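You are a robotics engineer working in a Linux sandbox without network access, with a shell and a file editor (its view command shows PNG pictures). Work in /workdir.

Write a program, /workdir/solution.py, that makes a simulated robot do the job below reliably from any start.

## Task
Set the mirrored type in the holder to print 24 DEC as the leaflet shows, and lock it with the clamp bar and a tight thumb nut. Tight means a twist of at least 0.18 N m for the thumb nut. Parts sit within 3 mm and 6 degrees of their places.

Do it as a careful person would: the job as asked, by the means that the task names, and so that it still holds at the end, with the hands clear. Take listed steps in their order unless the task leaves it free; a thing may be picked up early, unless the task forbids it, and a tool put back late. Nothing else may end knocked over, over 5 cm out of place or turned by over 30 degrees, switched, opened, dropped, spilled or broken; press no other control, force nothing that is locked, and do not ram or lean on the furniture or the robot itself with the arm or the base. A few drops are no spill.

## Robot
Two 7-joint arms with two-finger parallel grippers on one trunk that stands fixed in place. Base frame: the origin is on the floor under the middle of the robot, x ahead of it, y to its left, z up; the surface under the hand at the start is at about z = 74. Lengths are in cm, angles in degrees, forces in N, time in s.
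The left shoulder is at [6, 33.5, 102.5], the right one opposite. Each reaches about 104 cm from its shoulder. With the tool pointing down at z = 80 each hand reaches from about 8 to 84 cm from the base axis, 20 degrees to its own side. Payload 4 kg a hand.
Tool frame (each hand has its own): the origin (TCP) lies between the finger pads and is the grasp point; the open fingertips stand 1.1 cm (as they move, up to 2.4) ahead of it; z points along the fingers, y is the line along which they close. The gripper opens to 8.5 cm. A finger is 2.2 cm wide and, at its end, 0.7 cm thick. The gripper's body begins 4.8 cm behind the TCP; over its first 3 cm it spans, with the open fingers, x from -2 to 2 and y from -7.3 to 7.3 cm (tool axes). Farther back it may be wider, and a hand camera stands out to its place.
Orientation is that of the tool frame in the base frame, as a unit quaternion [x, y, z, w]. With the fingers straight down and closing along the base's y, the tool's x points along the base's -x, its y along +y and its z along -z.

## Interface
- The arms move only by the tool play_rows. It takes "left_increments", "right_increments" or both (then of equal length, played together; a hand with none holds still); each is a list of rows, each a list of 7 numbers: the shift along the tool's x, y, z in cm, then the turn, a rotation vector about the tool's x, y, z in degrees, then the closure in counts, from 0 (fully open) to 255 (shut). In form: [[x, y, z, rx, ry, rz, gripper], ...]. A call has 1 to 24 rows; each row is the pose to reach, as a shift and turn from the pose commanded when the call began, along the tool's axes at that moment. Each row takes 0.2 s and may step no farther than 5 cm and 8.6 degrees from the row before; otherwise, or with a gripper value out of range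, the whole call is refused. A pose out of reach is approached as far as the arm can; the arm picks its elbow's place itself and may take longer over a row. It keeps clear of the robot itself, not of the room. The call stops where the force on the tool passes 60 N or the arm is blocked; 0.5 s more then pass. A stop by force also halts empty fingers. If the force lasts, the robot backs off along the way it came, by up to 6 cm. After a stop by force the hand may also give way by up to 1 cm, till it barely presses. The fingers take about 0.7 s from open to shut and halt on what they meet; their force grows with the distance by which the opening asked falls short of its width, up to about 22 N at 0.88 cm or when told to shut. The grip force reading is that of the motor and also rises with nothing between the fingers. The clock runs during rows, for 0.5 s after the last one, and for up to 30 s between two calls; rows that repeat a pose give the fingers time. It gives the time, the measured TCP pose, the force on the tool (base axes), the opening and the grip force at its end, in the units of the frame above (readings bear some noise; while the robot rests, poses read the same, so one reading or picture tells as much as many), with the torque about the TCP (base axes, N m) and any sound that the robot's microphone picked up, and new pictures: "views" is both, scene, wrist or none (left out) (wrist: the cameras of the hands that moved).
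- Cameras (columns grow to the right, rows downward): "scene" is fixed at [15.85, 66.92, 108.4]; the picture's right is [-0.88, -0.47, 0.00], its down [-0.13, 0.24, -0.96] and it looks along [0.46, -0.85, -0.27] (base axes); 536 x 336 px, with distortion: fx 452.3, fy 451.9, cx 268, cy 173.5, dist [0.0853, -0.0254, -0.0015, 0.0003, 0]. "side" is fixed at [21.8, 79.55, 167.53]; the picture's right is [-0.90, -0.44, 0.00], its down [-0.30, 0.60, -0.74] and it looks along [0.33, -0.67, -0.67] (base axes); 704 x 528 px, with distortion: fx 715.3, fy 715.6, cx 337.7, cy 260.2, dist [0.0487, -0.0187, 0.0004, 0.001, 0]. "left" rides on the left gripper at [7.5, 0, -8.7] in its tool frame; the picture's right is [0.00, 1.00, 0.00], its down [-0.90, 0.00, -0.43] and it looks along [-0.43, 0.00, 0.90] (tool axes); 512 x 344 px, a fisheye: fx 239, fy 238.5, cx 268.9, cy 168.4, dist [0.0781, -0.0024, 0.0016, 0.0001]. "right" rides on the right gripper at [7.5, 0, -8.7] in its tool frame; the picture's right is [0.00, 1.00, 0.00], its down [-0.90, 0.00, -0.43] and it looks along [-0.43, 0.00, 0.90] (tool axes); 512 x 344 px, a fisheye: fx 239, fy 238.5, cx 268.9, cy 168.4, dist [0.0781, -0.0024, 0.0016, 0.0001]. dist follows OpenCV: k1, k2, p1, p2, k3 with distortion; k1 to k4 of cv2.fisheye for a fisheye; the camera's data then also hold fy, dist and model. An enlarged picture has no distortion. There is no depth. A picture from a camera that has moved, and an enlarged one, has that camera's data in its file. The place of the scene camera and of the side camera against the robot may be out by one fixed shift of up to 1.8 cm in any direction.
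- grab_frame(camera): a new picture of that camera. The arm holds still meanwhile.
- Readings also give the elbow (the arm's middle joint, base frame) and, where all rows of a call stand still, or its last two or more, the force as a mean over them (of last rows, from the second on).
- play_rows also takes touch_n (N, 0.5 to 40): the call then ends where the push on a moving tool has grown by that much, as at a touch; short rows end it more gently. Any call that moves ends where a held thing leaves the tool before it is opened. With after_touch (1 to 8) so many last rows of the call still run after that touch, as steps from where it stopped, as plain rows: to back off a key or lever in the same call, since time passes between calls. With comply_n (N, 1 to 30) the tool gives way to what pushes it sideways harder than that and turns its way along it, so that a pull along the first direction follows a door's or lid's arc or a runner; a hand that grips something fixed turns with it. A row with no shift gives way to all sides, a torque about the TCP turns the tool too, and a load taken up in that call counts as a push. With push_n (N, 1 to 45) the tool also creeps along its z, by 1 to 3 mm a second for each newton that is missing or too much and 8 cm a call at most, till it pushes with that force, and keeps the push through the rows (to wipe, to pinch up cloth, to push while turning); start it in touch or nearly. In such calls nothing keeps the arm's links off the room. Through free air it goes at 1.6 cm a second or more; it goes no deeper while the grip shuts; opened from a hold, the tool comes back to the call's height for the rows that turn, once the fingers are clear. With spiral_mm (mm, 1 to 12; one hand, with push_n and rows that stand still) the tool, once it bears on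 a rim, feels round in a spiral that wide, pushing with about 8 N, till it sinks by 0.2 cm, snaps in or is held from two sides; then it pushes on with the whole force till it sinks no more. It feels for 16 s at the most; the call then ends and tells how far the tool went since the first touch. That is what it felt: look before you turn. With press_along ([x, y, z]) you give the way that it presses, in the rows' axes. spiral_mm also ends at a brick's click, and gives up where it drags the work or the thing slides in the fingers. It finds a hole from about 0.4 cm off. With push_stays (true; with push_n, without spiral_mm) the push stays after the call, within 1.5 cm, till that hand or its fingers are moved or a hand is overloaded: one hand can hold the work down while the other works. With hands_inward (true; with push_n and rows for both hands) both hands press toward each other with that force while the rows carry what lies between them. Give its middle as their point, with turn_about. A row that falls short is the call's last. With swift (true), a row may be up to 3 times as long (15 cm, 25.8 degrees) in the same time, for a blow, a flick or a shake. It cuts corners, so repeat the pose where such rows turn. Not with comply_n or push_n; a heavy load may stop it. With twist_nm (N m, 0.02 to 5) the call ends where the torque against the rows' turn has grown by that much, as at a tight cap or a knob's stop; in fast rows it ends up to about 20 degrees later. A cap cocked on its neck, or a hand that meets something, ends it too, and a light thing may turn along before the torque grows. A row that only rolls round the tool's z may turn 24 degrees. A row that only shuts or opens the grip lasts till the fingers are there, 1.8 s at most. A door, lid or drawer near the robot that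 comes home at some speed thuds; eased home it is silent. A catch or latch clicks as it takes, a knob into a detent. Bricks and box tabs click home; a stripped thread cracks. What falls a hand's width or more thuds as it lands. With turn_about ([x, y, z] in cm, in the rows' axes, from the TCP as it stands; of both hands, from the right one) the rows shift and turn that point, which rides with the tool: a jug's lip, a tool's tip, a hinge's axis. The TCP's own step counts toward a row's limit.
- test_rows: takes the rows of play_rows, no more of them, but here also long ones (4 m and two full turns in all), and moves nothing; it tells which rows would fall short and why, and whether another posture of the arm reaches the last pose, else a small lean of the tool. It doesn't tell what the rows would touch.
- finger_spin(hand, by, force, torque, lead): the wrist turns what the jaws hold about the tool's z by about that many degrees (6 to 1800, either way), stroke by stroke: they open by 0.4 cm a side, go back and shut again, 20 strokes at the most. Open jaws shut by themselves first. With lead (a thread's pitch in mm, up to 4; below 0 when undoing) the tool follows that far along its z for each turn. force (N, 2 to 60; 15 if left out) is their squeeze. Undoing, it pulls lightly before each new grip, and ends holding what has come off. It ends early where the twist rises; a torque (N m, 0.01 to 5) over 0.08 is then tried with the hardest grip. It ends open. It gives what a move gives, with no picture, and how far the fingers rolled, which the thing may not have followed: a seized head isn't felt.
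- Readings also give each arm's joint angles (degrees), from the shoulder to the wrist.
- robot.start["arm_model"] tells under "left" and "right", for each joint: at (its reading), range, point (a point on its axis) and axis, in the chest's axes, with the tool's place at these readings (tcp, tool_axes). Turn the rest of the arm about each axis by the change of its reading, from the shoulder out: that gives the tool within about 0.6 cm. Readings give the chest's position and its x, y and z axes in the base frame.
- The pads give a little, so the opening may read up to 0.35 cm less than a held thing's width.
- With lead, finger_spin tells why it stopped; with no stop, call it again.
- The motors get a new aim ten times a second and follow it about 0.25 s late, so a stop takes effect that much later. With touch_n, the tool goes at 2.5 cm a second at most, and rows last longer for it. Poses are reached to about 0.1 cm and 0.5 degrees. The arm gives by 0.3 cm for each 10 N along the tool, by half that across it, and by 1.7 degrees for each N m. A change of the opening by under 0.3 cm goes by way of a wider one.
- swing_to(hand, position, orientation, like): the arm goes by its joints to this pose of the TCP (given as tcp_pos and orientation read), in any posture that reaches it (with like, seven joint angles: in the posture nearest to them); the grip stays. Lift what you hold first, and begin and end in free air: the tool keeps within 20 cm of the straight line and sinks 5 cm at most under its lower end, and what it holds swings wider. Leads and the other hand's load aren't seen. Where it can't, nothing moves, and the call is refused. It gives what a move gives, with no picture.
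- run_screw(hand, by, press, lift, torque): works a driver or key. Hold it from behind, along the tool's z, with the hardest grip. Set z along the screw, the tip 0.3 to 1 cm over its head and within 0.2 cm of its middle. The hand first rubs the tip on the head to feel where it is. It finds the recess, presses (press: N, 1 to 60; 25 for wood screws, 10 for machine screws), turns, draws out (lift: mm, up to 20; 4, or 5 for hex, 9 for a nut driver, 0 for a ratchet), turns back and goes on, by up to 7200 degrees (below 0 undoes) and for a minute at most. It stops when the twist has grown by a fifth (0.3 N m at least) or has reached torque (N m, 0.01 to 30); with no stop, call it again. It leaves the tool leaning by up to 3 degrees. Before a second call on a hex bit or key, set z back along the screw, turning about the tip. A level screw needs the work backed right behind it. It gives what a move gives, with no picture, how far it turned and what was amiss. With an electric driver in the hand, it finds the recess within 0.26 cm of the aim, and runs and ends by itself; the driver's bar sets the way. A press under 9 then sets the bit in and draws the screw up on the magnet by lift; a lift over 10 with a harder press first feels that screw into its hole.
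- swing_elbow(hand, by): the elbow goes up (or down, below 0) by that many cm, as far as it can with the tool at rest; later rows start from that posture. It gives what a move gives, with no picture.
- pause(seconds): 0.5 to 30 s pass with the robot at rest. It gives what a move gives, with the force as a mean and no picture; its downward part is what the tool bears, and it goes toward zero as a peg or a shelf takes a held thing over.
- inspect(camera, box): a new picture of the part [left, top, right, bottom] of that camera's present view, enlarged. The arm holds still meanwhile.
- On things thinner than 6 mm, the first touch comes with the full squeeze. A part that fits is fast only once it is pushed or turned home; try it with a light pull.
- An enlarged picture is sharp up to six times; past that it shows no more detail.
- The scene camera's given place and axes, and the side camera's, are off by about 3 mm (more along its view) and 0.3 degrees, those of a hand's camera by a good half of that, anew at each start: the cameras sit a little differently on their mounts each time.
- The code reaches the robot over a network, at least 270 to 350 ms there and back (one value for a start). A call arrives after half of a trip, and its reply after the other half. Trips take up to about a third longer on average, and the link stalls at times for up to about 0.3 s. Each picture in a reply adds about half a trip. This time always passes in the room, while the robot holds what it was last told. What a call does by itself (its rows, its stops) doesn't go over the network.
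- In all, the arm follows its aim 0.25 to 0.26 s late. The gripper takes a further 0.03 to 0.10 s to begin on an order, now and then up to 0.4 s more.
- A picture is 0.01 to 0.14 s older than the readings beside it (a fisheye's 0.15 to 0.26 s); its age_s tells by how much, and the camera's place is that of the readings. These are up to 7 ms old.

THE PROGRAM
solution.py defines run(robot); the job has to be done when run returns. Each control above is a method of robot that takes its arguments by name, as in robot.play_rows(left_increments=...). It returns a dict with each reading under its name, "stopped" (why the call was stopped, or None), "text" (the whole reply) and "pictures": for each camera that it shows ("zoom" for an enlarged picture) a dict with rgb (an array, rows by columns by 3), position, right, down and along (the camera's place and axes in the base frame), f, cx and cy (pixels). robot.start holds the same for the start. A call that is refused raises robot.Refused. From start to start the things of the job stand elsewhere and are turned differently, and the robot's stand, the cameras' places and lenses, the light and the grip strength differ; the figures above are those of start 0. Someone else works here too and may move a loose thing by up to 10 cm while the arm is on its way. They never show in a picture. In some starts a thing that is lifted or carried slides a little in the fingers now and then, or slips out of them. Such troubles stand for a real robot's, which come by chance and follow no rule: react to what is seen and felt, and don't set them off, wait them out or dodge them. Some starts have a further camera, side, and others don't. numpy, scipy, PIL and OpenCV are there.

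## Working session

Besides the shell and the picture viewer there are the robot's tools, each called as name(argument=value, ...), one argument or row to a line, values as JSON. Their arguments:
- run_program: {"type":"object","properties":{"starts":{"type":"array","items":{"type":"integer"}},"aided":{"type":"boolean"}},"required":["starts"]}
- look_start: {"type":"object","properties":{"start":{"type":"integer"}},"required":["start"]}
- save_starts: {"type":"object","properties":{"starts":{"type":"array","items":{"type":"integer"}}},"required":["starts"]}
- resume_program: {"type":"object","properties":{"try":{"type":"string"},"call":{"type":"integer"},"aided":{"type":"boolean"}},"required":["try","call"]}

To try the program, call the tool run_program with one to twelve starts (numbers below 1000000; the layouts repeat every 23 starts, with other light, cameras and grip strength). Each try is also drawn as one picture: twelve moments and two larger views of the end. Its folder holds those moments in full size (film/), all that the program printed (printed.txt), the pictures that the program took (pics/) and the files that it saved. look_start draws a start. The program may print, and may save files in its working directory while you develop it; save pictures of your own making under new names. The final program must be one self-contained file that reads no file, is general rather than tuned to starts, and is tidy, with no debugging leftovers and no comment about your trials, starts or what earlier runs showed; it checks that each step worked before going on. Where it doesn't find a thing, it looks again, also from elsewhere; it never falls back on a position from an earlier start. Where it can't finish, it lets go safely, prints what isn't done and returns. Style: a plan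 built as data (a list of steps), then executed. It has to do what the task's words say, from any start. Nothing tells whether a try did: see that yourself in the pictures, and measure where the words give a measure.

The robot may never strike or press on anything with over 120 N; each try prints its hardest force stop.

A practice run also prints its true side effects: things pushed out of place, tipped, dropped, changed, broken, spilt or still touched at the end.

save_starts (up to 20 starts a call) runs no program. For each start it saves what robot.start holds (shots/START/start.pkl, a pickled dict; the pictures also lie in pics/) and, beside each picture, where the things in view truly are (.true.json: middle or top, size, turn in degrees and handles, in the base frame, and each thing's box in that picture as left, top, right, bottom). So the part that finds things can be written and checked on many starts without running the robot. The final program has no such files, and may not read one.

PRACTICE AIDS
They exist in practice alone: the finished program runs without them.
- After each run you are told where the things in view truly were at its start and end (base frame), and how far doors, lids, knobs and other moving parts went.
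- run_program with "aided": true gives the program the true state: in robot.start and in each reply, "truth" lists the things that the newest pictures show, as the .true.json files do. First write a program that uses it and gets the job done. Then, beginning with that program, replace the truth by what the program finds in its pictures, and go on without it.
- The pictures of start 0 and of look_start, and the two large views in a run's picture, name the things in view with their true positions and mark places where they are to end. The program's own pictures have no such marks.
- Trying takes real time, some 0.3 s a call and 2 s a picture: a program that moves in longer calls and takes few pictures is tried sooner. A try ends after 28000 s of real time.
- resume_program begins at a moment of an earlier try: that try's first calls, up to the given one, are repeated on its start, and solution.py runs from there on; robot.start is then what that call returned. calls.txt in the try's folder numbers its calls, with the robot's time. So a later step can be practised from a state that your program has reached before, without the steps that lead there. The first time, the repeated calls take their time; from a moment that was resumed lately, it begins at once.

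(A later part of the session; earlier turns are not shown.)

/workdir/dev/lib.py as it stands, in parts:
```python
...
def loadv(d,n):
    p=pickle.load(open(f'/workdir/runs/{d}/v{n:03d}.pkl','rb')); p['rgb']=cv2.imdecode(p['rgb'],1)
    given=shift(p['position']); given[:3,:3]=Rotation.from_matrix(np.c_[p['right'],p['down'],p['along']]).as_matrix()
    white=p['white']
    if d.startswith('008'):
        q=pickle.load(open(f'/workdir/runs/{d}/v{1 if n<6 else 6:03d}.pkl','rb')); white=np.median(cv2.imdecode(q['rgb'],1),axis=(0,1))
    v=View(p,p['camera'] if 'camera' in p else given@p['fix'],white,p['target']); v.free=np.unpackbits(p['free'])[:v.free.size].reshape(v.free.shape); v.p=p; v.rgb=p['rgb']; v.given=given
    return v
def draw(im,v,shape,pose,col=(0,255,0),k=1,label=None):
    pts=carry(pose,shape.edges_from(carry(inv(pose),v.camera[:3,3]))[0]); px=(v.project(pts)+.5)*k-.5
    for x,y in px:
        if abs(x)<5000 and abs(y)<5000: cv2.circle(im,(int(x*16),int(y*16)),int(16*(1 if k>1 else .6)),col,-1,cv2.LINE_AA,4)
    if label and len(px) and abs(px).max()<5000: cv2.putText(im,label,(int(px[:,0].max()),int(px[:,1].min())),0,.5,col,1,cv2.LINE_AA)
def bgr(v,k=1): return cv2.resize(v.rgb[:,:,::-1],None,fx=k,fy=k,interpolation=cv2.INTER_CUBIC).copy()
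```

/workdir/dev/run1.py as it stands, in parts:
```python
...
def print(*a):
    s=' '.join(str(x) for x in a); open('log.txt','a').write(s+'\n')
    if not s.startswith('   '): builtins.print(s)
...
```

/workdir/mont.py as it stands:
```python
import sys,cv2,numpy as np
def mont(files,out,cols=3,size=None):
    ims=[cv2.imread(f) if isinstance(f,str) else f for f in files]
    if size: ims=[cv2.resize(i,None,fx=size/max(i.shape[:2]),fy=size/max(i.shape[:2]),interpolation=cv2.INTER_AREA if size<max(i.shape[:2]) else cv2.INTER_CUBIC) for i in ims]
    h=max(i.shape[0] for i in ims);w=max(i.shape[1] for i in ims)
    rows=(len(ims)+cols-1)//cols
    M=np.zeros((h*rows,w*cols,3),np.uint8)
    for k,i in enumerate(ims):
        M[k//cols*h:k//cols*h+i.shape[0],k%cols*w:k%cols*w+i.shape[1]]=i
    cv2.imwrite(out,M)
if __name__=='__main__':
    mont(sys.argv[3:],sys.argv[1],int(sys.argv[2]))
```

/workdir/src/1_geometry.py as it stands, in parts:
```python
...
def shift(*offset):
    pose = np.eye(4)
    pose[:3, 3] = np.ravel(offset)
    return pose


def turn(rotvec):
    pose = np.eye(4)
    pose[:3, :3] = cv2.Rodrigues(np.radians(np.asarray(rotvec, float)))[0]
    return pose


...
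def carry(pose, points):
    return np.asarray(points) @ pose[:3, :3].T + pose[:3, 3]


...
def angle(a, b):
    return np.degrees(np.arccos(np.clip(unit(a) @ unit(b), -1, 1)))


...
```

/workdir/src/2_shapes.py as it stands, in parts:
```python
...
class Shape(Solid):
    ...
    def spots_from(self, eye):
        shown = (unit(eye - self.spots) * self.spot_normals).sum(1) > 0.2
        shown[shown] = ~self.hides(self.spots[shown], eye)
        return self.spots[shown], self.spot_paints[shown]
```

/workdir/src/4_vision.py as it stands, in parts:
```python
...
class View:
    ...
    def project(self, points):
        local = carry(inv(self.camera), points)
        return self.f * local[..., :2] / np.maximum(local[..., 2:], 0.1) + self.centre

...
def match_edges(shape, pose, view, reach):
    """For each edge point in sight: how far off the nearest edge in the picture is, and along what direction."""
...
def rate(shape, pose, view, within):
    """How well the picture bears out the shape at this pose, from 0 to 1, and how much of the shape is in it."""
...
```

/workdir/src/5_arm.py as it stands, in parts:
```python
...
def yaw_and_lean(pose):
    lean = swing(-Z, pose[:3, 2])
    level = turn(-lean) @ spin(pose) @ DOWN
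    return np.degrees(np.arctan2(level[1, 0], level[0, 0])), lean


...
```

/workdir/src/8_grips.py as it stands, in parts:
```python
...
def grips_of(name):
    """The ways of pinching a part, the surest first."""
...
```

run_program(
  starts=[0,4,11],
)

```text
start 0: the program ran to its end; ended at 1233 s after 722 calls; force stops 0; side effects: none; picture: runs/016_start0/film.png
truly, at the start (base frame, cm): letter c block middle [68.1, 12.4, 75.5], turned -170.0 degrees; letter d block middle [47.1, 17.6, 75.5], turned -71.0 degrees; letter e block middle [50.8, 2.2, 75.5], turned 38.0 degrees; figure two block middle [61.5, -13.7, 76.1], turned 80.0 degrees; blank spacer middle [51.7, -11.6, 75.5], turned -132.0 degrees; figure four block middle [42.3, -14.7, 75.5], turned 86.0 degrees; clamp bar middle [74.0, -17.4, 74.5], turned 96.0 degrees; thumb nut middle [74.5, 5.9, 75.3], turned 170.0 degrees; letter a block middle [55.3, 21.5, 76.1], turned -88.0 degrees; figure five block middle [55.3, -16.5, 76.1], turned -87.0 degrees; letter n block middle [55.3, 33.5, 76.1], turned -87.0 degrees; figure six block middle [61.9, -25.5, 76.1], turned -85.0 degrees; leaflet middle [88.5, -2.2, 87.3], turned -90.0 degrees
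truly, at the end (base frame, cm): letter c block middle [58.8, 8.1, 77.1], turned -90.0 degrees; letter d block middle [58.8, 3.7, 77.1], turned -90.0 degrees; letter e block middle [58.8, 5.9, 77.1], turned -90.0 degrees; figure two block middle [47.1, 0.0, 75.5], turned -90.0 degrees; blank spacer middle [58.8, 1.5, 76.8], turned -90.0 degrees; figure four block middle [58.8, -0.7, 77.1], turned -90.0 degrees; clamp bar middle [74.0, -17.4, 74.5], turned 96.0 degrees; thumb nut middle [74.5, 5.9, 75.3], turned 170.0 degrees; figure five block middle [55.3, -16.5, 76.1], turned -87.0 degrees; letter a block middle [55.3, 21.5, 76.1], turned -88.0 degrees; letter n block middle [55.3, 33.5, 76.1], turned -87.0 degrees; figure six block middle [61.9, -25.5, 76.1], turned -85.0 degrees; leaflet middle [88.5, -2.2, 87.3], turned -90.0 degrees
Trying again: 2 is not in its place.
Trying again: 2 met something on its way down.
Trying again: 2 met something on its way down.
Trying again: 2 met something on its way down.
Trying again: 2 met something on its way down.
Trying again: 2 met something on its way down.
Trying again: 2 met something on its way down.
Trying again: 2 met something on its way down.
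Trying again: 2 met something on its way down.
Trying again: 2 met something on its way down.
Trying again: 2 met something on its way down.
Trying again: 2 met something on its way down.
Trying again: 2 met something on its way down.
Trying again: 2 met something on its way down.
Not done: set the 2 in the holder; lay on the clamp bar; tighten the thumb nut; take the left hand clear; take the right hand clear.
cpu 128

start 4: the program ran to its end; ended at 1156 s after 600 calls; force stops 0; side effects: none; picture: runs/016_start4/film.png
truly, at the start (base frame, cm): letter c block middle [69.1, 18.4, 76.1], turned -51.0 degrees; letter d block middle [58.7, 24.5, 75.1], turned 137.0 degrees; letter e block middle [75.1, 25.2, 76.1], turned -16.0 degrees; figure two block middle [64.7, -33.9, 76.1], turned 67.0 degrees; blank spacer middle [71.5, -22.0, 75.5], turned -89.0 degrees; figure four block middle [55.6, -15.3, 75.5], turned 68.0 degrees; clamp bar middle [80.5, -4.6, 74.5], turned -80.0 degrees; thumb nut middle [73.7, -43.1, 75.3], turned -14.0 degrees; letter n block middle [65.3, 23.5, 76.1], turned -87.0 degrees; letter a block middle [65.3, 11.5, 76.1], turned -88.0 degrees; figure five block middle [65.3, -26.5, 76.1], turned -87.0 degrees
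truly, at the end (base frame, cm): letter c block middle [47.0, -0.1, 75.5], turned -90.0 degrees; letter d block middle [68.8, -6.5, 77.1], turned -90.0 degrees; letter e block middle [68.8, -4.3, 77.1], turned -90.0 degrees; figure two block middle [68.8, -13.1, 77.1], turned -90.0 degrees; blank spacer middle [68.8, -8.7, 76.8], turned -90.0 degrees; figure four block middle [68.8, -10.9, 77.1], turned -90.0 degrees; clamp bar middle [80.5, -4.6, 74.5], turned -80.0 degrees; thumb nut middle [73.7, -43.1, 75.3], turned -14.0 degrees; letter a block middle [65.3, 11.5, 76.1], turned -88.0 degrees; letter n block middle [65.3, 23.5, 76.1], turned -87.0 degrees; figure five block middle [65.3, -26.5, 76.1], turned -87.0 degrees; figure six block middle [71.9, -35.5, 76.1], turned -85.0 degrees
Trying again: C has shifted in the fingers.
Trying again: C has shifted in the fingers.
Trying again: C has shifted in the fingers.
Trying again: C has shifted in the fingers.
Trying again: C has shifted in the fingers.
Trying again: C has shifted in the fingers.
Trying again: C slipped out of the fingers.
Trying again: C has shifted in the fingers.
Trying again: C has shifted in the fingers.
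Trying again: C slipped out of the fingers.
Trying again: C has shifted in the fingers.
Trying again: C has shifted in the fingers.
Trying again: C has shifted in the fingers.
Trying again: C has shifted in the fingers.
Not done: set the C in the holder; lay on the clamp bar; tighten the thumb nut; take the left hand clear; take the right hand clear.
cpu 105

start 11: the program ran to its end; ended at 840 s after 346 calls; force stops 0; side effects: none; picture: runs/016_start11/film.png
truly, at the start (base frame, cm): letter c block middle [51.8, 3.8, 75.5], turned 93.0 degrees; letter d block middle [60.2, 29.5, 76.1], turned 141.0 degrees; letter e block middle [51.3, 23.4, 75.5], turned 83.0 degrees; figure two block middle [49.6, -11.6, 75.9], turned -61.0 degrees; blank spacer middle [71.3, -0.9, 75.2], turned -41.0 degrees; figure four block middle [49.5, -19.2, 75.9], turned 86.0 degrees; clamp bar middle [70.5, 19.9, 74.5], turned -86.0 degrees; thumb nut middle [46.9, 9.1, 75.3], turned 34.0 degrees; figure five block middle [55.3, -6.5, 76.1], turned -87.0 degrees; figure six block middle [61.9, -15.5, 76.1], turned -85.0 degrees; letter a block middle [55.3, 31.5, 76.1], turned -88.0 degrees; letter n block middle [55.3, 43.5, 76.1], turned -87.0 degrees
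truly, at the end (base frame, cm): letter c block middle [58.8, 17.9, 77.1], turned -90.0 degrees; letter d block middle [58.8, 13.5, 77.1], turned -90.0 degrees; letter e block middle [58.8, 15.7, 77.1], turned -90.0 degrees; figure two block middle [58.8, 6.9, 77.1], turned -90.0 degrees; blank spacer middle [58.8, 11.3, 76.8], turned -90.0 degrees; figure four block middle [58.8, 9.1, 77.1], turned -90.0 degrees; clamp bar middle [61.7, 12.5, 77.1], turned 90.0 degrees; thumb nut middle [61.7, 12.5, 79.0], turned 58.0 degrees; letter n block middle [55.3, 43.5, 76.1], turned -87.0 degrees; letter a block middle [55.3, 31.5, 76.1], turned -88.0 degrees; figure six block middle [61.9, -15.5, 76.1], turned -85.0 degrees; figure five block middle [55.3, -6.5, 76.1], turned -87.0 degrees
Trying again: spacer has shifted in the fingers.
Trying again: the fingers did not close on D.
Done: the type is set and locked.
cpu 65
```

```bash
cd /workdir; sed -n '/measure 2/,$p' runs/016_start0/log.txt | grep -v -e glyph -e settle | head -120 | cut -c1-150
```

```text
   measure 2 44 [ 61.47 -13.66  76.03] moved [0.   0.45 0.5 ] [-1.  3.  1.] q 0.85 1.0
   pick 2 right final tool [0.   0.   3.69] lean 0 cost 0 open 4.4 yaw 80 [  60.   55. -120.]
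   shut 2.39 arm error [ 0.03  0.03 -0.04] [-0.06  0.13 -0.02]
   firm/loose 0.77 0.83
   in hand 46 [-0.02  0.   -0.02] [0.  0.2 0. ] q 0.77 0.87 w 2.39
   feed [ 5.26 -3.25  5.  ] left [-0.02  0.01 -0.1 ] F [ 0.2 -0.2 -0.6] None
   firm/loose 0.83 0.83
   in hand 47 [-0.  0. -0.] [0.  0.1 0. ] q 0.83 0.88 w 2.39
   feed [ 5.26 -3.25  2.9 ] left [ 0.03  0.13 -0.05] F [ 0.5  0.1 -0.4] None
   feed [ 5.26 -3.25  1.3 ] left [-0.12 -0.    0.23] F [0.5 0.9 0.2] stopped in row 14 (right hand)
   feed [ 5.26 -3.25  1.3 ] left [-0.1  -0.    0.22] F [-1.2  0.5  3.2] None
   feed [ 5.82 -3.25  1.56] left [-0.14 -0.01 -0.01] F [-1.   0.6  0.5] stopped in row 7 (right hand):
   feed [ 5.82 -3.25  1.56] left [-0.14 -0.01  0.  ] F [-2.1  1.9 -0.4] None
   seat 2 48 [ 0.02 -0.04 -0.01] [-0.2  0.2  0. ] miss 0.05 q 0.8 1.0
   measure 4 50 [ 42.32 -14.71  75.44] moved [-0.01 -0.01 -0.06] [-0. -0. -1.] q 0.91 1.0
   pick 4 right final tool [-0.25  0.    3.69] lean 0 cost 2 open 4.4 yaw -94 [42. 30. 60.]
   shut 2.41 arm error [ 0.02 -0.07  0.03] [ 0.18 -0.08  0.02]
   firm/loose 0.82 0.85
   in hand 52 [-0.01 -0.   -0.02] [-0.   0.1  0. ] q 0.82 0.91 w 2.41
   feed [ 3.07 -3.25  5.  ] left [ 0.05 -0.03 -0.09] F [-0.1  0.1 -0.4] None
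   firm/loose 0.83 0.84
   in hand 53 [ 0.   -0.   -0.01] [-0.   0.1  0. ] q 0.83 0.91 w 2.41
   feed [ 3.07 -3.25  2.9 ] left [ 0.06  0.09 -0.07] F [-0.3 -0.4  0.2] None
   feed [ 3.07 -3.25  1.3 ] left [-0.09  0.09  0.26] F [-0.1 -1.3  3.4] None
   feed [ 3.62 -3.17  1.59] left [-0.24 -0.    0.05] F [-3.6 -0.1  0. ] None
   seat 4 54 [-0.04 -0.05  0.04] [-0.1  0.1  0.3] miss 0.06 q 0.87 0.53
   measure spacer 56 [ 51.67 -11.71  75.59] moved [ 0.06 -0.09  0.04] [-1. -1.  0.] q 0.71 1.0
   pick spacer right final tool [-0.25  0.    3.69] lean 0 cost 2 open 4.4 yaw -131 [55. 53.  7.]
   shut 2.39 arm error [0.17 0.05 0.09] [ 0.   -0.12 -0.03]
   firm/loose 0.52 0.81
   in hand 58 [ 0.03 -0.    0.08] [ 0.   1.4 -0. ] q 0.81 0.88 w 2.39
   feed [ 0.86 -3.25  5.  ] left [0.02 0.16 0.01] F [ 0.7  0.1 -0.1] None
   firm/loose 0.86 0.88
   in hand 59 [-0. -0.  0.] [ 0.   0.1 -0. ] q 0.86 0.88 w 2.39
   feed [ 0.86 -3.25  2.9 ] left [-0.12  0.1  -0.05] F [0.1 0.4 0.6] None
   feed [ 0.86 -3.25  1.3 ] left [-0.    0.06  0.27] F [-0.3 -0.7  3.2] None
   feed [ 1.41 -3.21  1.61] left [-0.16 -0.03  0.06] F [-1.8  0.6  0.5] None
   seat spacer 60 [-0.01  0.06  0.01] [0.1 0.2 0.1] miss 0.06 q 0.86 1.0
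   measure D 62 [47.02 17.58 75.41] moved [-0.1   0.02 -0.09] [ 0.  1. -0.] q 0.81 1.0
   pick D right final tool [-0.25  0.    3.69] lean 0 cost 2 open 4.4 yaw -71 [66. 64. 58.]
   shut 2.39 arm error [ 0.04 -0.02  0.15] [-0.05  0.17 -0.14]
   firm/loose 0.79 0.87
   in hand 64 [-0.04 -0.   -0.03] [ 0.   0.1 -0. ] q 0.79 0.88 w 2.39
   feed [-1.34 -3.25  5.  ] left [-0.05 -0.05  0.15] F [0.3 0.8 0.5] None
   firm/loose 0.82 0.84
   in hand 65 [-0.   -0.   -0.01] [ 0.   0.1 -0. ] q 0.82 0.88 w 2.39
   feed [-1.34 -3.25  2.9 ] left [ 0.01 -0.    0.14] F [-0.9  0.4  0. ] None
   feed [-1.34 -3.25  1.3 ] left [0.1  0.   0.24] F [1.  0.7 2.7] None
   feed [-0.79 -3.26  1.58] left [-0.13 -0.   -0.01] F [-1.  -0.1 -0.3] stopped in row 7 (right hand):
   feed [-0.79 -3.26  1.58] left [-0.13  0.   -0.01] F [-2.  -0.5 -0.3] None
   seat D 66 [ 0.03  0.02 -0.01] [0.2 0.  0. ] miss 0.03 q 0.9 1.0
   measure E 68 [50.69  2.21 75.48] moved [-0.09  0.04 -0.  ] [ 0.  0. -0.] q 0.9 1.0
   pick E right final tool [-0.25  0.    3.69] lean 0 cost 2 open 4.4 yaw -142 [57. 50. -0.]
   shut 2.41 arm error [0.14 0.19 0.12] [-0.3   0.25 -0.04]
   firm/loose 0.84 0.85
   in hand 70 [ 0.05 -0.    0.03] [-0. -0. -0.] q 0.84 0.9 w 2.41
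   feed [-3.54 -3.25  5.  ] left [0.09 0.1  0.05] F [-0.6  0.4 -0.5] None
   firm/loose 0.86 0.86
   in hand 71 [ 0.02 -0.    0.01] [-0.   0.1 -0. ] q 0.86 0.91 w 2.41
   feed [-3.54 -3.25  2.9 ] left [-0.03 -0.02 -0.04] F [-0.6  0.3 -0.1] None
   feed [-3.54 -3.25  1.3 ] left [-0.18  0.04  0.25] F [ 0.1 -0.7  2.7] None
   feed [-2.99 -3.21  1.59] left [-0.29  0.06 -0.02] F [-1.6 -0.9  2. ] None
   seat E 72 [-0.04  0.06  0.06] [0.  0.1 0.1] miss 0.06 q 0.87 0.54
   measure C 74 [68.11 12.38 75.46] moved [-0.01 -0.02 -0.04] [ 0. -0. -1.] q 0.78 1.0
   pick C left final tool [-0.25  0.    3.69] lean 0 cost 2 open 4.4 yaw -170 [66. 65. 29.]
   shut 2.39 arm error [-0.    0.03 -0.05] [-0.2   0.16  0.18]
   firm/loose 0.85 0.87
   in hand 76 [-0.01 -0.   -0.01] [ 0.  0. -0.] q 0.85 0.86 w 2.39
   feed [-5.74 -3.25  5.  ] left [-0.05  0.05 -0.14] F [-0.4  0.4 -0.1] None
   firm/loose 0.89 0.9
   in hand 77 [ 0.   -0.   -0.01] [ 0.  0. -0.] q 0.89 0.86 w 2.39
   feed [-5.74 -3.25  2.9 ] left [-0.05 -0.03 -0.08] F [0.3 0.5 0.1] None
   firm/loose 0.86 0.87
   in hand 78 [ 0. -0. -0.] [ 0.  0. -0.] q 0.86 0.86 w 2.39
   feed [-5.51 -3.25  2.9 ] left [-0.05  0.    0.04] F [ 0.5 -0.4  0.2] None
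   feed [-5.51 -3.25  1.3 ] left [0.04 0.08 0.28] F [0.3 0.5 0.6] stopped in row 14 (left hand):
   feed [-5.51 -3.25  1.3 ] left [0.01 0.07 0.27] F [0.5 0.6 4.4] None
   feed [-5.18 -3.19  1.61] left [-0.15 -0.04 -0.03] F [-2.6  1.   0.5] None
   seat C 79 [0.03 0.04 0.01] [0.1 0.  0.1] miss 0.04 q 0.49 1.0
   seat 2 81 [-0.01 -0.05  0.04] [0.1 0.1 0.2] miss 0.06 q 0.33 0.54
   seat 4 81 [ 0.03 -0.04  0.07] [ 0.1 -0.   0.1] miss 0.07 q 0.45 0.62
   seat spacer 81 [-0.02  0.01  0.03] [ 0.1 -0.1  0.1] miss 0.03 q 0.48 0.47
   seat D 81 [0.03 0.06 0.03] [0.1 0.1 0.1] miss 0.06 q 0.48 1.0
   seat E 81 [ 0.04 -0.01  0.02] [0.1 0.  0.1] miss 0.04 q 0.37 0.54
   seat C 81 [0.02 0.02 0.05] [ 0.2 -0.1  0.2] miss 0.05 q 0.39 1.0
Trying again: 2 is not in its place.
   seen 84 bar [ 74.  -17.4  74.6] 0.95 1.0
   seat 4 85 [ 0.   -0.    0.03] [0.3 0.  0.1] miss 0.04 q 0.85 0.63
   seat spacer 85 [-0.02  0.07 -0.01] [0.4 0.1 0. ] miss 0.07 q 0.91 0.51
   seat D 85 [-0.01  0.03  0.05] [0.4 0.2 0. ] miss 0.06 q 0.47 1.0
   seen 88 E [58.8  5.6 77.1] 0.54 0.96
   seen 89 2 [58.7 -2.7 77.3] 0.66 1.0
   seen 90 unread block [58.9  6.8 77.2] 0.39 0.75
   measure 2 94 [58.75 -3.15 77.1 ] moved [ 0.03 -0.43 -0.24] [  1. -16.   1.] q 0.86 0.55
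   pick 2 right final tool [0.25 0.   3.69] lean 0 cost 2 open 3.5999999999999996 yaw -90 [61. 57. 60.]
   shut 2.39 arm error [ 0.01 -0.05 -0.1 ] [ 0.09  0.08 -0.14]
   firm/loose 0.8 0.87
   in hand 96 [ 0.01 -0.    0.  ] [ 0.   0.1 -0. ] q 0.8 0.86 w 2.39
   feed [ 5.26 -3.25  5.  ] left [ 0.12 -0.   -0.11] F [-0.3 -0.6 -0.8] None
   firm/loose 0.82 0.87
   in hand 97 [ 0.01 -0.    0.  ] [ 0.   0.2 -0. ] q 0.82 0.86 w 2.39
   feed [ 5.26 -3.25  2.9 ] left [ 0.01 -0.02  1.71] F [ 0.1  0.5 -0. ] stopped in row 4 (right hand):
   feed [ 5.26 -3.25  2.9 ] left [-0.09  0.03  1.49] F [0.  0.8 0.3] stopped in row 3 (right hand):
   feed [ 5.26 -3.25  2.9 ] left [-0.09  0.02  1.49] F [-0.1 -0.8  1. ] stopped in row 3 (right hand):
Trying again: 2 met something on its way down.
   firm/loose 0.82 0.88
   in hand 98 [ 0.01 -0.   -0.  ] [ 0.   0.2 -0. ] q 0.82 0.86 w 2.39
   firm/loose 0.82 0.86
   in hand 99 [-0. -0. -0.] [ 0.   0.1 -0. ] q 0.82 0.86 w 2.39
   feed [  2.51 -15.02   0.6 ] left [-0.07 -0.11  0.01] F [-0.2 -0.6  0.1] None
   feed [  2.51 -15.02  -0.6 ] left [ 0.05 -0.15  0.61] F [ 0.5 -0.4  0.4] stopped in row 6 (right hand):
   feed [  2.51 -15.02  -0.6 ] left [ 0.03 -0.13  0.61] F [-0.1 -0.5  0.4] stopped in row 3 (right hand):
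   seen 101 C [58.9  8.1 77.1] 0.68 1.0
   seen 102 2 [46.9  0.  75.5] 0.95 1.0
   seat 4 103 [-0.1  -0.03 -0.02] [ 0.   0.  -0.1] miss 0.1 q 0.81 0.62
   seat spacer 103 [-0.07  0.04 -0.  ] [0.1 0.1 0. ] miss 0.08 q 0.81 0.47
   seat D 103 [-0.11  0.02 -0.02] [ 0.2 -0.  -0.1] miss 0.12 q 0.8 0.56
   seat E 103 [-0.1   0.05 -0.02] [ 0.2 -0.  -0. ] miss 0.11 q 0.85 0.57
   seat C 103 [-0.12 -0.01 -0.04] [0.1 0.  0. ] miss 0.12 q 0.79 1.0
   measure 2 105 [46.86 -0.03 75.49] moved [-0.01 -0.04 -0.  ] [-0.  0.  0.] q 0.82 1.0
```

```bash
cd /workdir; grep holder runs/016_start4/log.txt; sed -n '/seat E/,$p' runs/016_start4/log.txt | grep -v -e glyph -e settle | head -60 | cut -c1-150; echo; grep -B12 -A3 Trying runs/016_start11/log.txt | cut -c1-150;  sed -n '/measure bar/,$p' runs/016_start11/log.txt | grep -v -e glyph -e settle | cut -c1-150
```

```text
   seen 3 holder [69.6 -8.9 76.4] 0.69 0.9
   holder [71.75 -7.49 74.  ] [ -0.    -0.   -90.15] fix [-0.06  0.22 -0.02] [ 0.11 -0.16 -0.03] 0.68
   holder [71.77 -7.5  74.  ] [  0.    -0.   -90.16] fix [ 0.12  0.16 -0.08] [-0.05  0.01 -0.14] 0.74
Not done: set the C in the holder; lay on the clamp bar; tighten the thumb nut; take the left hand clear; take the right hand clear.
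   seat E 71 [-0.05  0.06  0.01] [0.2 0.  0.1] miss 0.06 q 0.8 0.66
   measure C 73 [69.16 18.45 76.13] moved [0.01 0.01 0.01] [-0. -1. -1.] q 0.86 1.0
   pick C left final tool [-0.25  0.    3.69] lean 0 cost 2 open 4.4 yaw 129 [ 65.  62. -38.]
   shut 2.38 arm error [-0.   -0.07 -0.11] [-0.17  0.08  0.1 ]
   firm/loose 0.85 0.85
   in hand 75 [ 0.01 -0.    0.  ] [-0.  0.  0.] q 0.85 0.87 w 2.38
Trying again: C has shifted in the fingers.
   firm/loose 0.85 0.85
   in hand 76 [-0. -0.  0.] [-0. -0.  0.] q 0.85 0.86 w 2.38
   firm/loose 0.78 0.81
   in hand 77 [-0.01 -0.    0.  ] [-0.  -0.1 -0. ] q 0.78 0.86 w 2.38
   feed [ -7.43 -25.08   0.6 ] left [0.1  0.11 0.12] F [ 0.1 -0.4 -0.1] None
   feed [ -7.43 -25.08  -0.6 ] left [0.11 0.11 0.66] F [ 0.4 -0.6  0.7] stopped in row 6 (left hand): 
   feed [ -7.43 -25.08  -0.6 ] left [0.08 0.08 0.65] F [-0.2 -0.6  0.5] stopped in row 3 (left hand): 
   seen 79 C [47.2 -0.1 75.5] 0.94 1.0
   seat 2 80 [-0.04  0.12 -0.01] [0.4 0.2 0.1] miss 0.12 q 0.73 1.0
   seat 4 80 [-0.04  0.04 -0.  ] [ 0.2  0.1 -0. ] miss 0.04 q 0.78 1.0
   seat spacer 80 [-0.01  0.08  0.01] [0.3 0.1 0.1] miss 0.09 q 0.84 0.49
   seat D 80 [-0.05  0.09  0.01] [ 0.2 -0.1  0. ] miss 0.09 q 0.71 0.62
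   seat E 80 [-0.06  0.1  -0.01] [ 0.3 -0.   0.1] miss 0.1 q 0.79 0.5
   measure C 82 [47.11 -0.06 75.54] moved [-0.05  0.03  0.04] [-0.  0. -0.] q 0.84 1.0
   pick C left final tool [-0.25  0.    3.69] lean 0 cost 2 open 4.4 yaw 90 [ 53.  44. -50.]
   shut 2.41 arm error [ 0.05  0.05 -0.08] [ 0.02 -0.09  0.41]
   firm/loose 0.81 0.82
   in hand 84 [0.02 0.   0.01] [-0.   0.1  0. ] q 0.81 0.87 w 2.41
Trying again: C has shifted in the fingers.
   firm/loose 0.83 0.83
   in hand 85 [0.01 0.   0.  ] [-0.   0.1  0. ] q 0.83 0.87 w 2.41
   firm/loose 0.79 0.82
   in hand 86 [-0.01 -0.   -0.  ] [-0.  -0.1  0. ] q 0.79 0.87 w 2.41
   feed [ -7.43 -25.08   0.6 ] left [-0.03  0.   -0.06] F [ 0.1  0.4 -0.5] None
   feed [ -7.43 -25.08  -0.6 ] left [ 0.02 -0.    0.66] F [-0.1  0.5 -1.1] stopped in row 5 (left hand): 
   feed [ -7.43 -25.08  -0.6 ] left [0.04 0.03 0.66] F [-0.1 -0.3 -0.3] stopped in row 3 (left hand): 
   seen 88 C [47.   0.  75.5] 0.94 1.0
   seat 2 89 [-0.07  0.1   0.02] [0.3 0.4 0.2] miss 0.11 q 0.67 1.0
   seat 4 89 [-0.06  0.03  0.03] [0.2 0.1 0. ] miss 0.06 q 0.74 1.0
   seat spacer 89 [-0.02  0.07  0.01] [0.2 0.1 0.1] miss 0.07 q 0.77 0.49
   seat D 89 [-0.05  0.07 -0.01] [ 0.  -0.   0.1] miss 0.07 q 0.6 0.62
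   seat E 89 [-0.07  0.06  0.04] [-0.1 -0.   0.2] miss 0.07 q 0.74 0.51
   measure C 91 [47.04  0.04 75.49] moved [-0.    0.02 -0.01] [-0.  0. -0.] q 0.84 1.0
   pick C left final tool [-0.25  0.    3.69] lean 0 cost 2 open 4.4 yaw 89 [ 53.  44. -52.]
   shut 2.38 arm error [ 0.04  0.06 -0.07] [-0.01  0.24  0.2 ]
   firm/loose 0.84 0.83
   in hand 93 [ 0.02 -0.    0.01] [-0.  0.  0.] q 0.84 0.87 w 2.38
Trying again: C has shifted in the fingers.
   firm/loose 0.84 0.84
   in hand 94 [ 0. -0.  0.] [-0.  0.  0.] q 0.84 0.87 w 2.38
   firm/loose 0.84 0.85
   in hand 95 [-0.01 -0.    0.  ] [-0.  -0.1 -0. ] q 0.84 0.87 w 2.38
   feed [ -7.43 -25.08   0.6 ] left [-0.08  0.05  0.02] F [-0.   0.5 -1.4] None
   feed [ -7.43 -25.08  -0.6 ] left [0.   0.03 0.58] F [-0.3 -0.2  1.6] stopped in row 6 (left hand): 
   feed [ -7.43 -25.08  -0.6 ] left [-0.02  0.03  0.58] F [-0.6  0.3  1.5] stopped in row 3 (left hand): 
   seen 96 mat [68.2 17.4 74.3] 0.8 0.66
   seen 97 C [47.1  0.  75.5] 0.96 1.0
   seat 2 98 [-0.03  0.14 -0.01] [ 0.4  0.1 -0. ] miss 0.14 q 0.71 1.0
   seat 4 98 [-0.02  0.06  0.02] [0.3 0.  0.1] miss 0.07 q 0.73 1.0
   seat spacer 98 [-0.02  0.1   0.01] [0.5 0.2 0.2] miss 0.1 q 0.83 0.49
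   seat D 98 [-0.05  0.13 -0.  ] [ 0.4 -0.1  0. ] miss 0.13 q 0.64 0.62
   seat E 98 [-0.06  0.1  -0.03] [ 0.1 -0.   0.1] miss 0.11 q 0.76 1.0
   measure C 100 [47.02 -0.   75.49] moved [-0.05 -0.02 -0.01] [-0.  0. -0.] q 0.63 1.0

   seat 4 48 [0.03 0.1  0.01] [0.3 0.5 0.1] miss 0.11 q 0.91 1.0
   glyph 4 [(1.89, '4'), (0.77, 'A'), (0.59, '6')]
   measure spacer 50 [71.24 -0.85 75.17] moved [-0.01 -0.02 -0.02] [1. 2. 0.] q 0.83 1.0
   pick spacer left final tool [-0.6   0.    3.88] lean 8 cost 8 open 4.4 yaw 139 [ 70.  66. -15.]
   settle [-0.07  0.03 -0.02] [-0.2  0.2  0. ]
   shut 2.37 arm error [ 0.07  0.03 -0.01] [-0.05 -0.03 -0.08]
   firm/loose 0.42 0.44
   in hand 52 [0.03 0.   0.02] [-0.  0.  0.] q 0.42 0.91 w 2.37
   feed [ 0.87 -3.25  5.  ] left [-0.03 -0.02 -0.03] F [-0.7  0.5 -0.5] None
   settle [ 0.02 -0.03  0.03] [ 0.   0.1 -0.1]
   firm/loose 0.4 0.43
   in hand 53 [0.01 0.   0.  ] [-0.   0.1  0. ] q 0.4 0.91 w 2.37
Trying again: spacer has shifted in the fingers.
   firm/loose 0.44 0.47
   in hand 54 [0.01 0.   0.  ] [-0.   0.1  0. ] q 0.44 0.91 w 2.37
   firm/loose 0.66 0.66
--
   settle [ 0.02 -0.07 -0.01] [ 0.2  0.1 -0.1]
   settle [-0.03  0.04 -0.01] [ 0.2  0.1 -0.1]
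   feed [ 0.87 -3.25  1.3 ] left [0.07 0.08 0.26] F [-1.  -1.7  2.6] None
   feed [ 1.42 -3.18  1.6 ] left [-0.24  0.01 -0.03] F [-0.6  0.3  0.6] stopped in row 7 (left hand): 
   feed [ 1.42 -3.18  1.6 ] left [-0.23  0.02 -0.03] F [-1.8  0.2  0.3] stopped in row 3 (left hand): 
   seat spacer 64 [-0.07  0.07 -0.04] [ 0.4 -0.   0.1] miss 0.08 q 0.94 0.5
   measure D 66 [60.18 29.51 76.04] moved [-0.04  0.01 -0.06] [0. 1. 0.] q 0.87 1.0
   glyph D [(1.77, 'D'), (1.08, 'C'), (0.95, '6')]
   pick D left final tool [-0.25  0.    3.69] lean 0 cost 2 open 4.4 yaw 141 [ 55.  48. -35.]
   settle [-0.04  0.09  0.03] [-0.2  0.2  0. ]
   settle [ 0.02 -0.   -0.  ] [-0.2  0.2  0. ]
   shut 0.0 arm error [-0.04  0.13  0.02] [-0.04 -0.03  0.17]
Trying again: the fingers did not close on D.
   seen 69 D [60.7 37.1 76.1] 0.86 1.0
   seen 70 A [55.3 31.6 76.1] 0.87 1.0
   seat 2 71 [-0.07  0.05  0.  ] [ 0.3 -0.   0. ] miss 0.07 q 0.79 0.91
   measure bar 94 [70.55 19.87 74.53] moved [ 0.07 -0.06  0.02] [ 0. -0. -0.] q 0.93 1.0
   pick bar left final tool [1.2  0.   2.57] lean 0 cost 2 open 5.779999999999999 yaw -86 [ 66.  65. 105.]
   shut 3.81 arm error [-0.03 -0.01  0.2 ] [-0.2  -0.01  0.24]
   firm/loose 0.85 0.86
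   in hand 96 [-0.01  0.01  0.  ] [ 0.  -0.1  0.1] q 0.85 0.64 w 3.81
   feed [ 0.   -0.    5.12] left [-0.01  0.08  0.04] F [-0.1  0.4 -5. ] None
   feed [0.   0.   3.87] left [-0.01 -0.02  0.03] F [-0.8  0.3 -3.9] None
   seat bar 97 [-0.07 -0.01  0.07] [-0.   0.2 -0.3] miss 0.09 q 0.93 0.99
   measure nut 99 [46.89  9.25 75.3 ] moved [ 0.02  0.13 -0.06] [-4.  2.  0.] q 0.8 1.0
   pick nut left final tool [0.   0.   3.98] lean 0 cost 0 open 4.7 yaw 78 [ 48.  37. -68.]
   shut 2.74 arm error [-0.08 -0.12  0.01] [-0.07  0.04  0.01]
   firm/loose 0.6 0.63
   in hand 101 [0.01 0.   0.01] [ 0. -0.  0.] q 0.6 0.98 w 2.74
   feed [0.   0.   5.15] left [ 0.06  0.08 -0.  ] F [ 0.1 -1.   0.5] None
   feed [0.   0.   3.95] left [ 0.03 -0.04  0.95] F [ 0.3 -1.5  1.2] stopped in row 7 (left hand): 
   feed [0.   0.   3.95] left [0.07 0.04 0.31] F [-0.4 -0.4 -0.1] stopped in row 8 (left hand): 
   feed [0.   0.   3.95] left [0.07 0.04 0.32] F [-0.5 -0.1  0.4] stopped in row 3 (left hand): 
   measure nut 102 [61.64 12.57 79.57] moved [ 0.01  0.04 -0.05] [-3. -1. -0.] q 0.74 1.0
   spin 900.0 6 None [0.04 0.03 8.  ]
   spin 900.0 6 None [ 0.02 -0.02  7.84]
   spin 373.0 5 the twist at the wrist rose to the torque asked for [ 0.12 -0.02  7.83]
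   spin 1.0 2 the twist at the wrist rose to the torque asked for [ 0.11 -0.01  7.84]
   seat nut 104 [-0.03 -0.02 -0.  ] [-0.  0.  0.] miss 0.03 q 0.71 1.0
Done: the type is set and locked.
cpu 65
```

```bash
cd /workdir/dev; grep "holder \[" ../runs/016_start0/log.txt; cat > t12.py <<'E'
from lib import *
np.set_printoptions(suppress=True,linewidth=200,precision=2)
H=shift(61.72,2.5,74)@turn(-90*Z)
ims=[]
for n in (79,80,81,82,85,86):
    v=loadv('016_start0',n); im=bgr(v,2)
    for name in ROW:
        if n<81 and name!='C': continue
        p=H@PLACES[name]; p2=fit(SHAPES[name],p,[v],REACHES,np.diag([0,0,100,100,100,100]))
        print(n,v.p['side'],name,(inv(p)@p2)[:3,3],np.round(rate(SHAPES[name],p2,v,.05),2),round(yaw_and_lean(v.p['pose'])[0]),v.eye)
        draw(im,v,SHAPES[name],p,k=2)
    ims.append(im)
mont(ims,'../tmp/a.png',3,640)
E
python t12.py
```

```text
   seen 5 holder [59.6  2.4 76.4] 0.9 1.0
   holder [61.72  2.54 74.  ] [ -0.    -0.   -89.86] fix [-0.07  0.24  0.12] [ 0.11 -0.02 -0.27] 0.8
   holder [61.71  2.49 74.  ] [ -0.    -0.   -90.11] fix [ 0.12 -0.03  0.06] [0.04 0.12 0.08] 0.76
79 left C [ 0.03  0.04 -0.  ] [0.75 1.  ] -90 [57.45 18.9  93.56]
80 left C [ 0.01 -0.05 -0.  ] [0.94 1.  ] -90 [58.63  7.83 96.88]
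81 left 2 [ 0.04  0.08 -0.  ] [0.46 1.  ] -90 [57.44 17.56 97.72]
81 left 4 [-0.05  0.05  0.  ] [0.22 1.  ] -90 [57.44 17.56 97.72]
81 left spacer [-0.01  0.12 -0.  ] [0.26 1.  ] -90 [57.44 17.56 97.72]
81 left D [ 0.04  0.06 -0.  ] [0.49 1.  ] -90 [57.44 17.56 97.72]
81 left E [ 0.04  0.09 -0.  ] [0.5 1. ] -90 [57.44 17.56 97.72]
81 left C [ 0.06  0.01 -0.  ] [0.82 1.  ] -90 [57.44 17.56 97.72]
82 left 2 [-0.01 -0.05 -0.  ] [0.74 1.  ] -90 [ 58.98   2.43 102.51]
82 left 4 [-0.   -0.06 -0.  ] [0.76 1.  ] -90 [ 58.98   2.43 102.51]
82 left spacer [-0.04  0.   -0.  ] [0.91 1.  ] -90 [ 58.98   2.43 102.51]
82 left D [-0.   -0.04 -0.  ] [0.93 1.  ] -90 [ 58.98   2.43 102.51]
82 left E [ 0.02 -0.01 -0.  ] [0.81 1.  ] -90 [ 58.98   2.43 102.51]
82 left C [-0.01 -0.09 -0.  ] [0.79 1.  ] -90 [ 58.98   2.43 102.51]
85 right 2 [-0.   -0.04 -0.  ] [0.46 0.95] -90 [58.95 10.3  96.6 ]
85 right 4 [ 0.02 -0.03 -0.  ] [0.37 1.  ] -90 [58.95 10.3  96.6 ]
85 right spacer [ 0.04  0.05 -0.  ] [0.32 1.  ] -90 [58.95 10.3  96.6 ]
85 right D [ 0.    0.01 -0.  ] [0.48 1.  ] -90 [58.95 10.3  96.6 ]
85 right E [ 0.01  0.05 -0.  ] [0.92 0.99] -90 [58.95 10.3  96.6 ]
85 right C [ 0.05 -0.    0.  ] [0. 0.] -90 [58.95 10.3  96.6 ]
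86 right 2 [-0.04 -0.03 -0.  ] [0.64 0.65] -90 [58.89  1.53 98.41]
86 right 4 [-0.01 -0.01 -0.  ] [0.84 1.  ] -90 [58.89  1.53 98.41]
86 right spacer [-0.04  0.05 -0.  ] [0.95 1.  ] -90 [58.89  1.53 98.41]
86 right D [-0.04  0.02 -0.  ] [0.93 1.  ] -90 [58.89  1.53 98.41]
86 right E [-0.04  0.06 -0.  ] [0.74 0.71] -90 [58.89  1.53 98.41]
86 right C [0. 0. 0.] [0. 0.] -90 [58.89  1.53 98.41]
```

View /workdir/tmp/a.png

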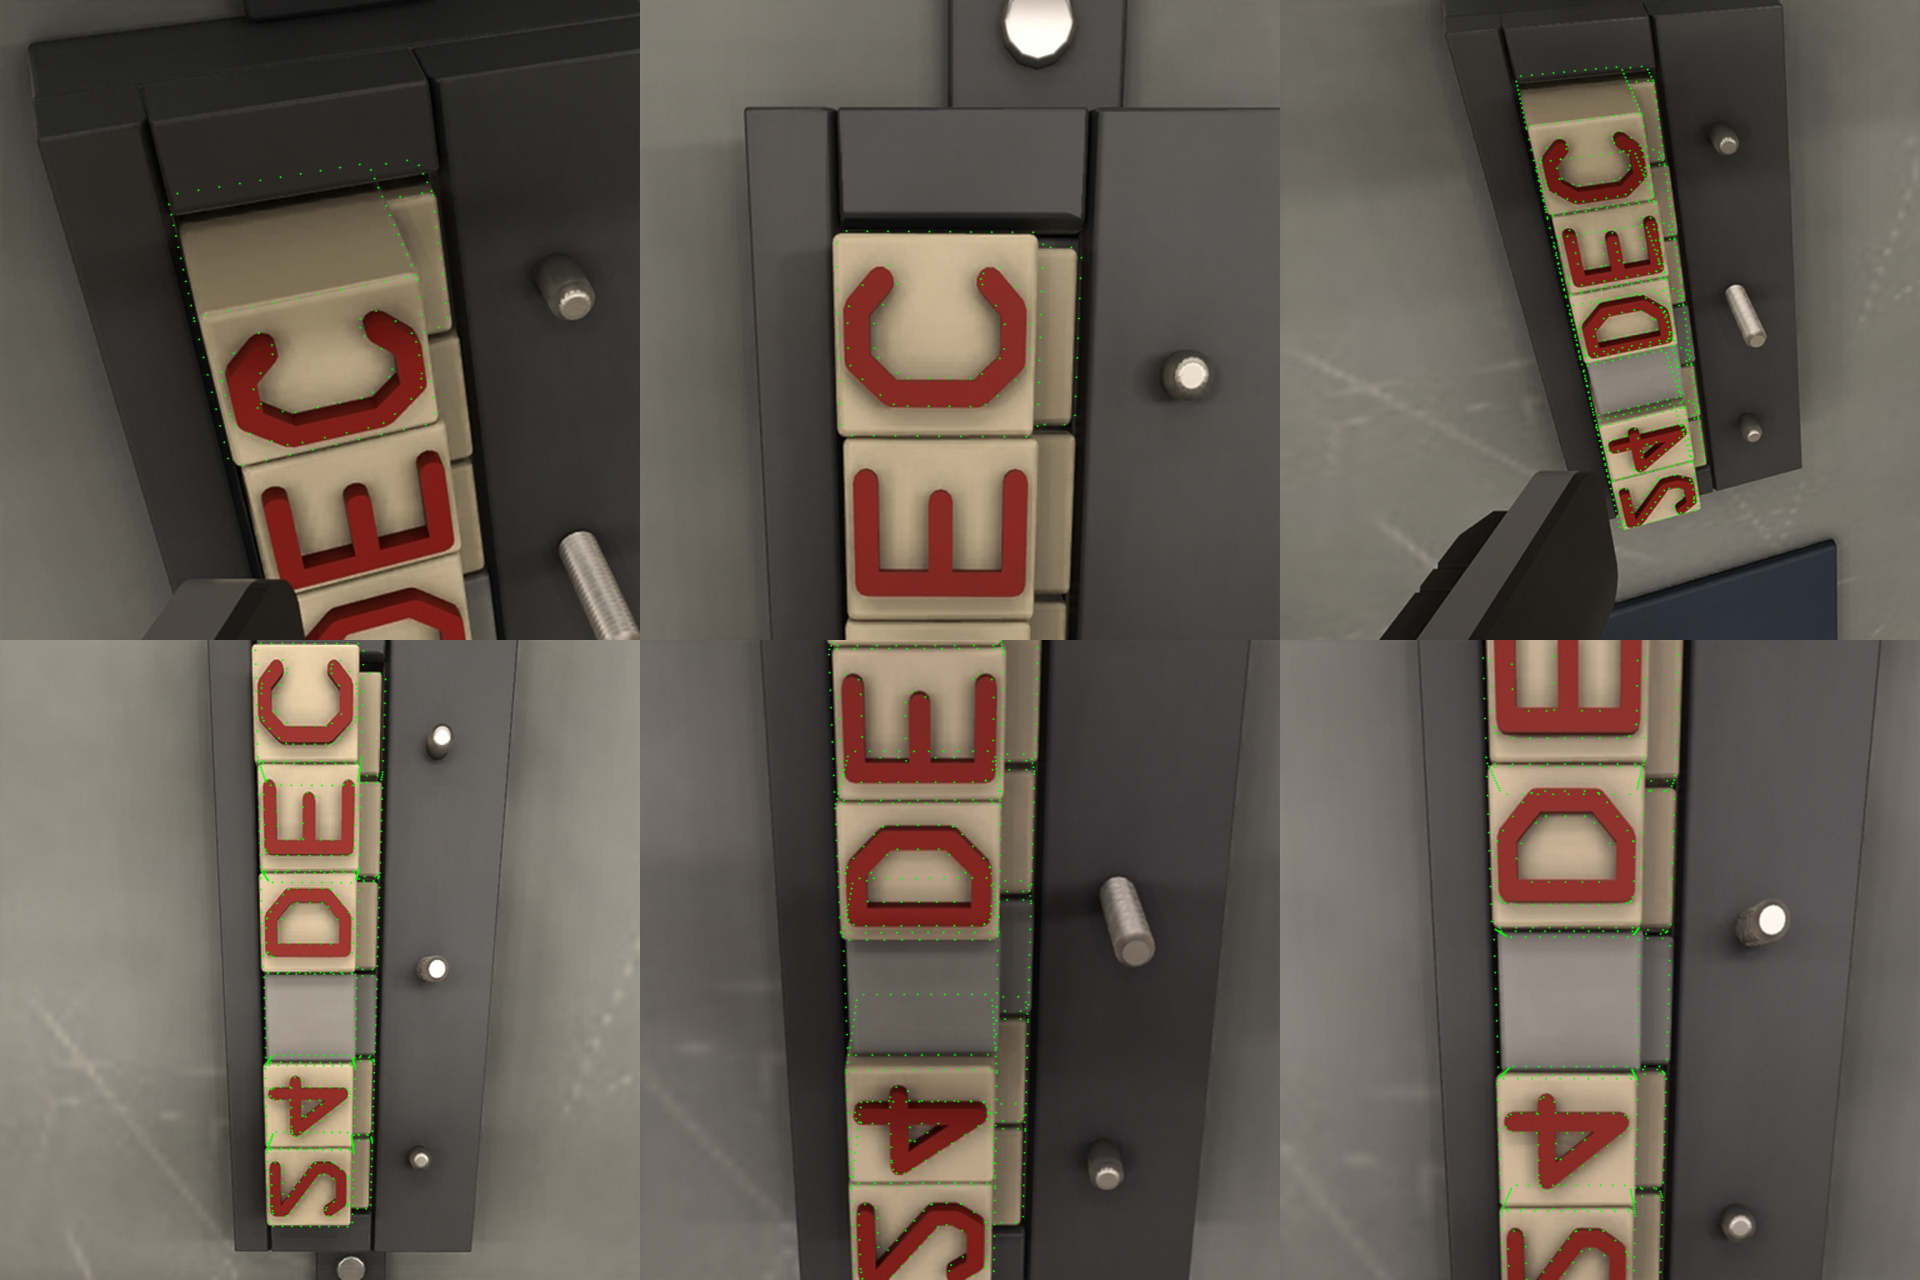

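```bash
cd /workdir/dev; cat > t13.py <<'E'
from lib import *
np.set_printoptions(suppress=True,linewidth=200,precision=2)
d=sys.argv[1]; name=sys.argv[2]; ims=[]
for n in sys.argv[3].split(','):
    v=loadv(d,int(n)); im=bgr(v,2); P=v.p['pose']; sh=SHAPES[name]
    best=None
    for g in grips_of(name):
        if g.cost>2 and name!='spacer' or abs(g.tool[1,1])<.9999 or angle(g.tool[:3,2],-Z)>20 or g.cost>10: continue
        p=P@inv(g.tool); p=shift(v.target-carry(p,sh.middle))@p
        k=tuple(p.round(2).ravel())
        p=fit(sh,p,[v],REACHES[2:],np.diag([3,3,3,100,100,100])); q=rate(sh,p,v,.05)
        if best is None or q[0]>best[0][0]: best=q,p
    q,p=best
    m=match_edges(sh,p,v,.1); print(n,np.round(q,2),'edges',np.mean(m.weight*np.exp(-.5*(m.miss/.05)**2)).round(2),'w',m.weight.mean().round(2))
    sp,pa=sh.spots_from(carry(inv(p),v.eye)); px=v.project(carry(p,sp)).round().astype(int); print('  tones',np.percentile(v.tones[px[:,1],px[:,0]],[10,50,90],axis=0).round(2).tolist(), v.p['white'])
    draw(im,v,sh,p,k=2); ims.append(im)
mont(ims,'../tmp/a.png',3,600)
E
python t13.py 016_start11 spacer 52,53,55; grep -n "in hand" ../runs/016_start11/log.txt | head -20; grep -B3 -A2 slipped ../runs/016_start4/log.txt
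```

```text
52 [0.49 0.88] edges 0.85 w 0.89
  tones [[-0.75, 0.04, 0.01], [-0.5, 0.07, 0.07], [-0.46, 0.11, 0.12]] [152. 146. 135.]
53 [0.44 0.89] edges 0.87 w 0.91
  tones [[-0.7, 0.04, 0.0], [-0.46, 0.08, 0.07], [-0.42, 0.12, 0.13]] [152. 146. 135.]
55 [0.74 0.88] edges 0.84 w 0.88
  tones [[-0.73, 0.03, 0.01], [-0.42, 0.04, 0.05], [-0.39, 0.06, 0.08]] [152. 146. 135.]
28:   in hand 40 [-0.    0.   -0.01] [0.  0.1 0. ] q 0.71 0.88 w 2.4
32:   in hand 41 [ 0.  0. -0.] [0.  0.1 0. ] q 0.72 0.88 w 2.4
50:   in hand 46 [0.04 0.   0.02] [0. 0. 0.] q 0.8 0.9 w 2.39
54:   in hand 47 [0.01 0.   0.01] [0. 0. 0.] q 0.84 0.9 w 2.39
71:   in hand 52 [0.03 0.   0.02] [-0.  0.  0.] q 0.42 0.91 w 2.37
75:   in hand 53 [0.01 0.   0.  ] [-0.   0.1  0. ] q 0.4 0.91 w 2.37
78:   in hand 54 [0.01 0.   0.  ] [-0.   0.1  0. ] q 0.44 0.91 w 2.37
80:   in hand 55 [0. 0. 0.] [-0.  0.  0.] q 0.66 0.91 w 2.37
95:   in hand 62 [-0.01  0.   -0.01] [-0. -0.  0.] q 0.46 0.91 w 2.45
99:   in hand 63 [-0.  0. -0.] [-0.  0.  0.] q 0.42 0.91 w 2.45
130:   in hand 75 [0.02 0.   0.01] [0. 0. 0.] q 0.8 0.87 w 2.4
135:   in hand 76 [0. 0. 0.] [0.  0.1 0. ] q 0.83 0.88 w 2.4
149:   in hand 81 [-0.12  0.    0.46] [0.  0.1 0. ] q 0.73 0.92 w 2.41
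153:   in hand 82 [ 0.  0. -0.] [0. 0. 0.] q 0.74 0.92 w 2.41
167:   in hand 87 [0.03 0.   0.02] [0. 0. 0.] q 0.77 0.88 w 2.38
171:   in hand 88 [0.01 0.   0.  ] [0.  0.1 0. ] q 0.8 0.88 w 2.38
175:   in hand 89 [-0.  0. -0.] [ 0.   0.1 -0. ] q 0.83 0.88 w 2.38
200:   in hand 96 [-0.01  0.01  0.  ] [ 0.  -0.1  0.1] q 0.85 0.64 w 3.81
211:   in hand 101 [0.01 0.   0.01] [ 0. -0.  0.] q 0.6 0.98 w 2.74
   settle [0.05 0.09 0.01] [-0.2 -0.1 -0.2]
   settle [-0.01 -0.07  0.01] [-0.2 -0.1 -0.2]
   shut 2.39 arm error [-0.05  0.1  -0.01] [ 0.04 -0.16 -0.01]
Trying again: C slipped out of the fingers.
   seen 129 mat [68.1 17.4 74.3] 0.81 0.65
   seen 130 C [47.2 -0.1 75.5] 0.94 1.0
--
   in hand 145 [ 0. -0. -0.] [-0.   0.1 -0. ] q 0.84 0.87 w 2.41
   firm/loose 0.0 0.0
   in hand 146 [ 0.01 -0.    0.01] [ 0.  0. -0.] q 0.0 0.55 w 0.97
Trying again: C slipped out of the fingers.
   seen 147 mat [68.2 17.4 74.3] 0.8 0.67
   seen 148 C [46.7 -0.2 75.5] 0.95 1.0
```

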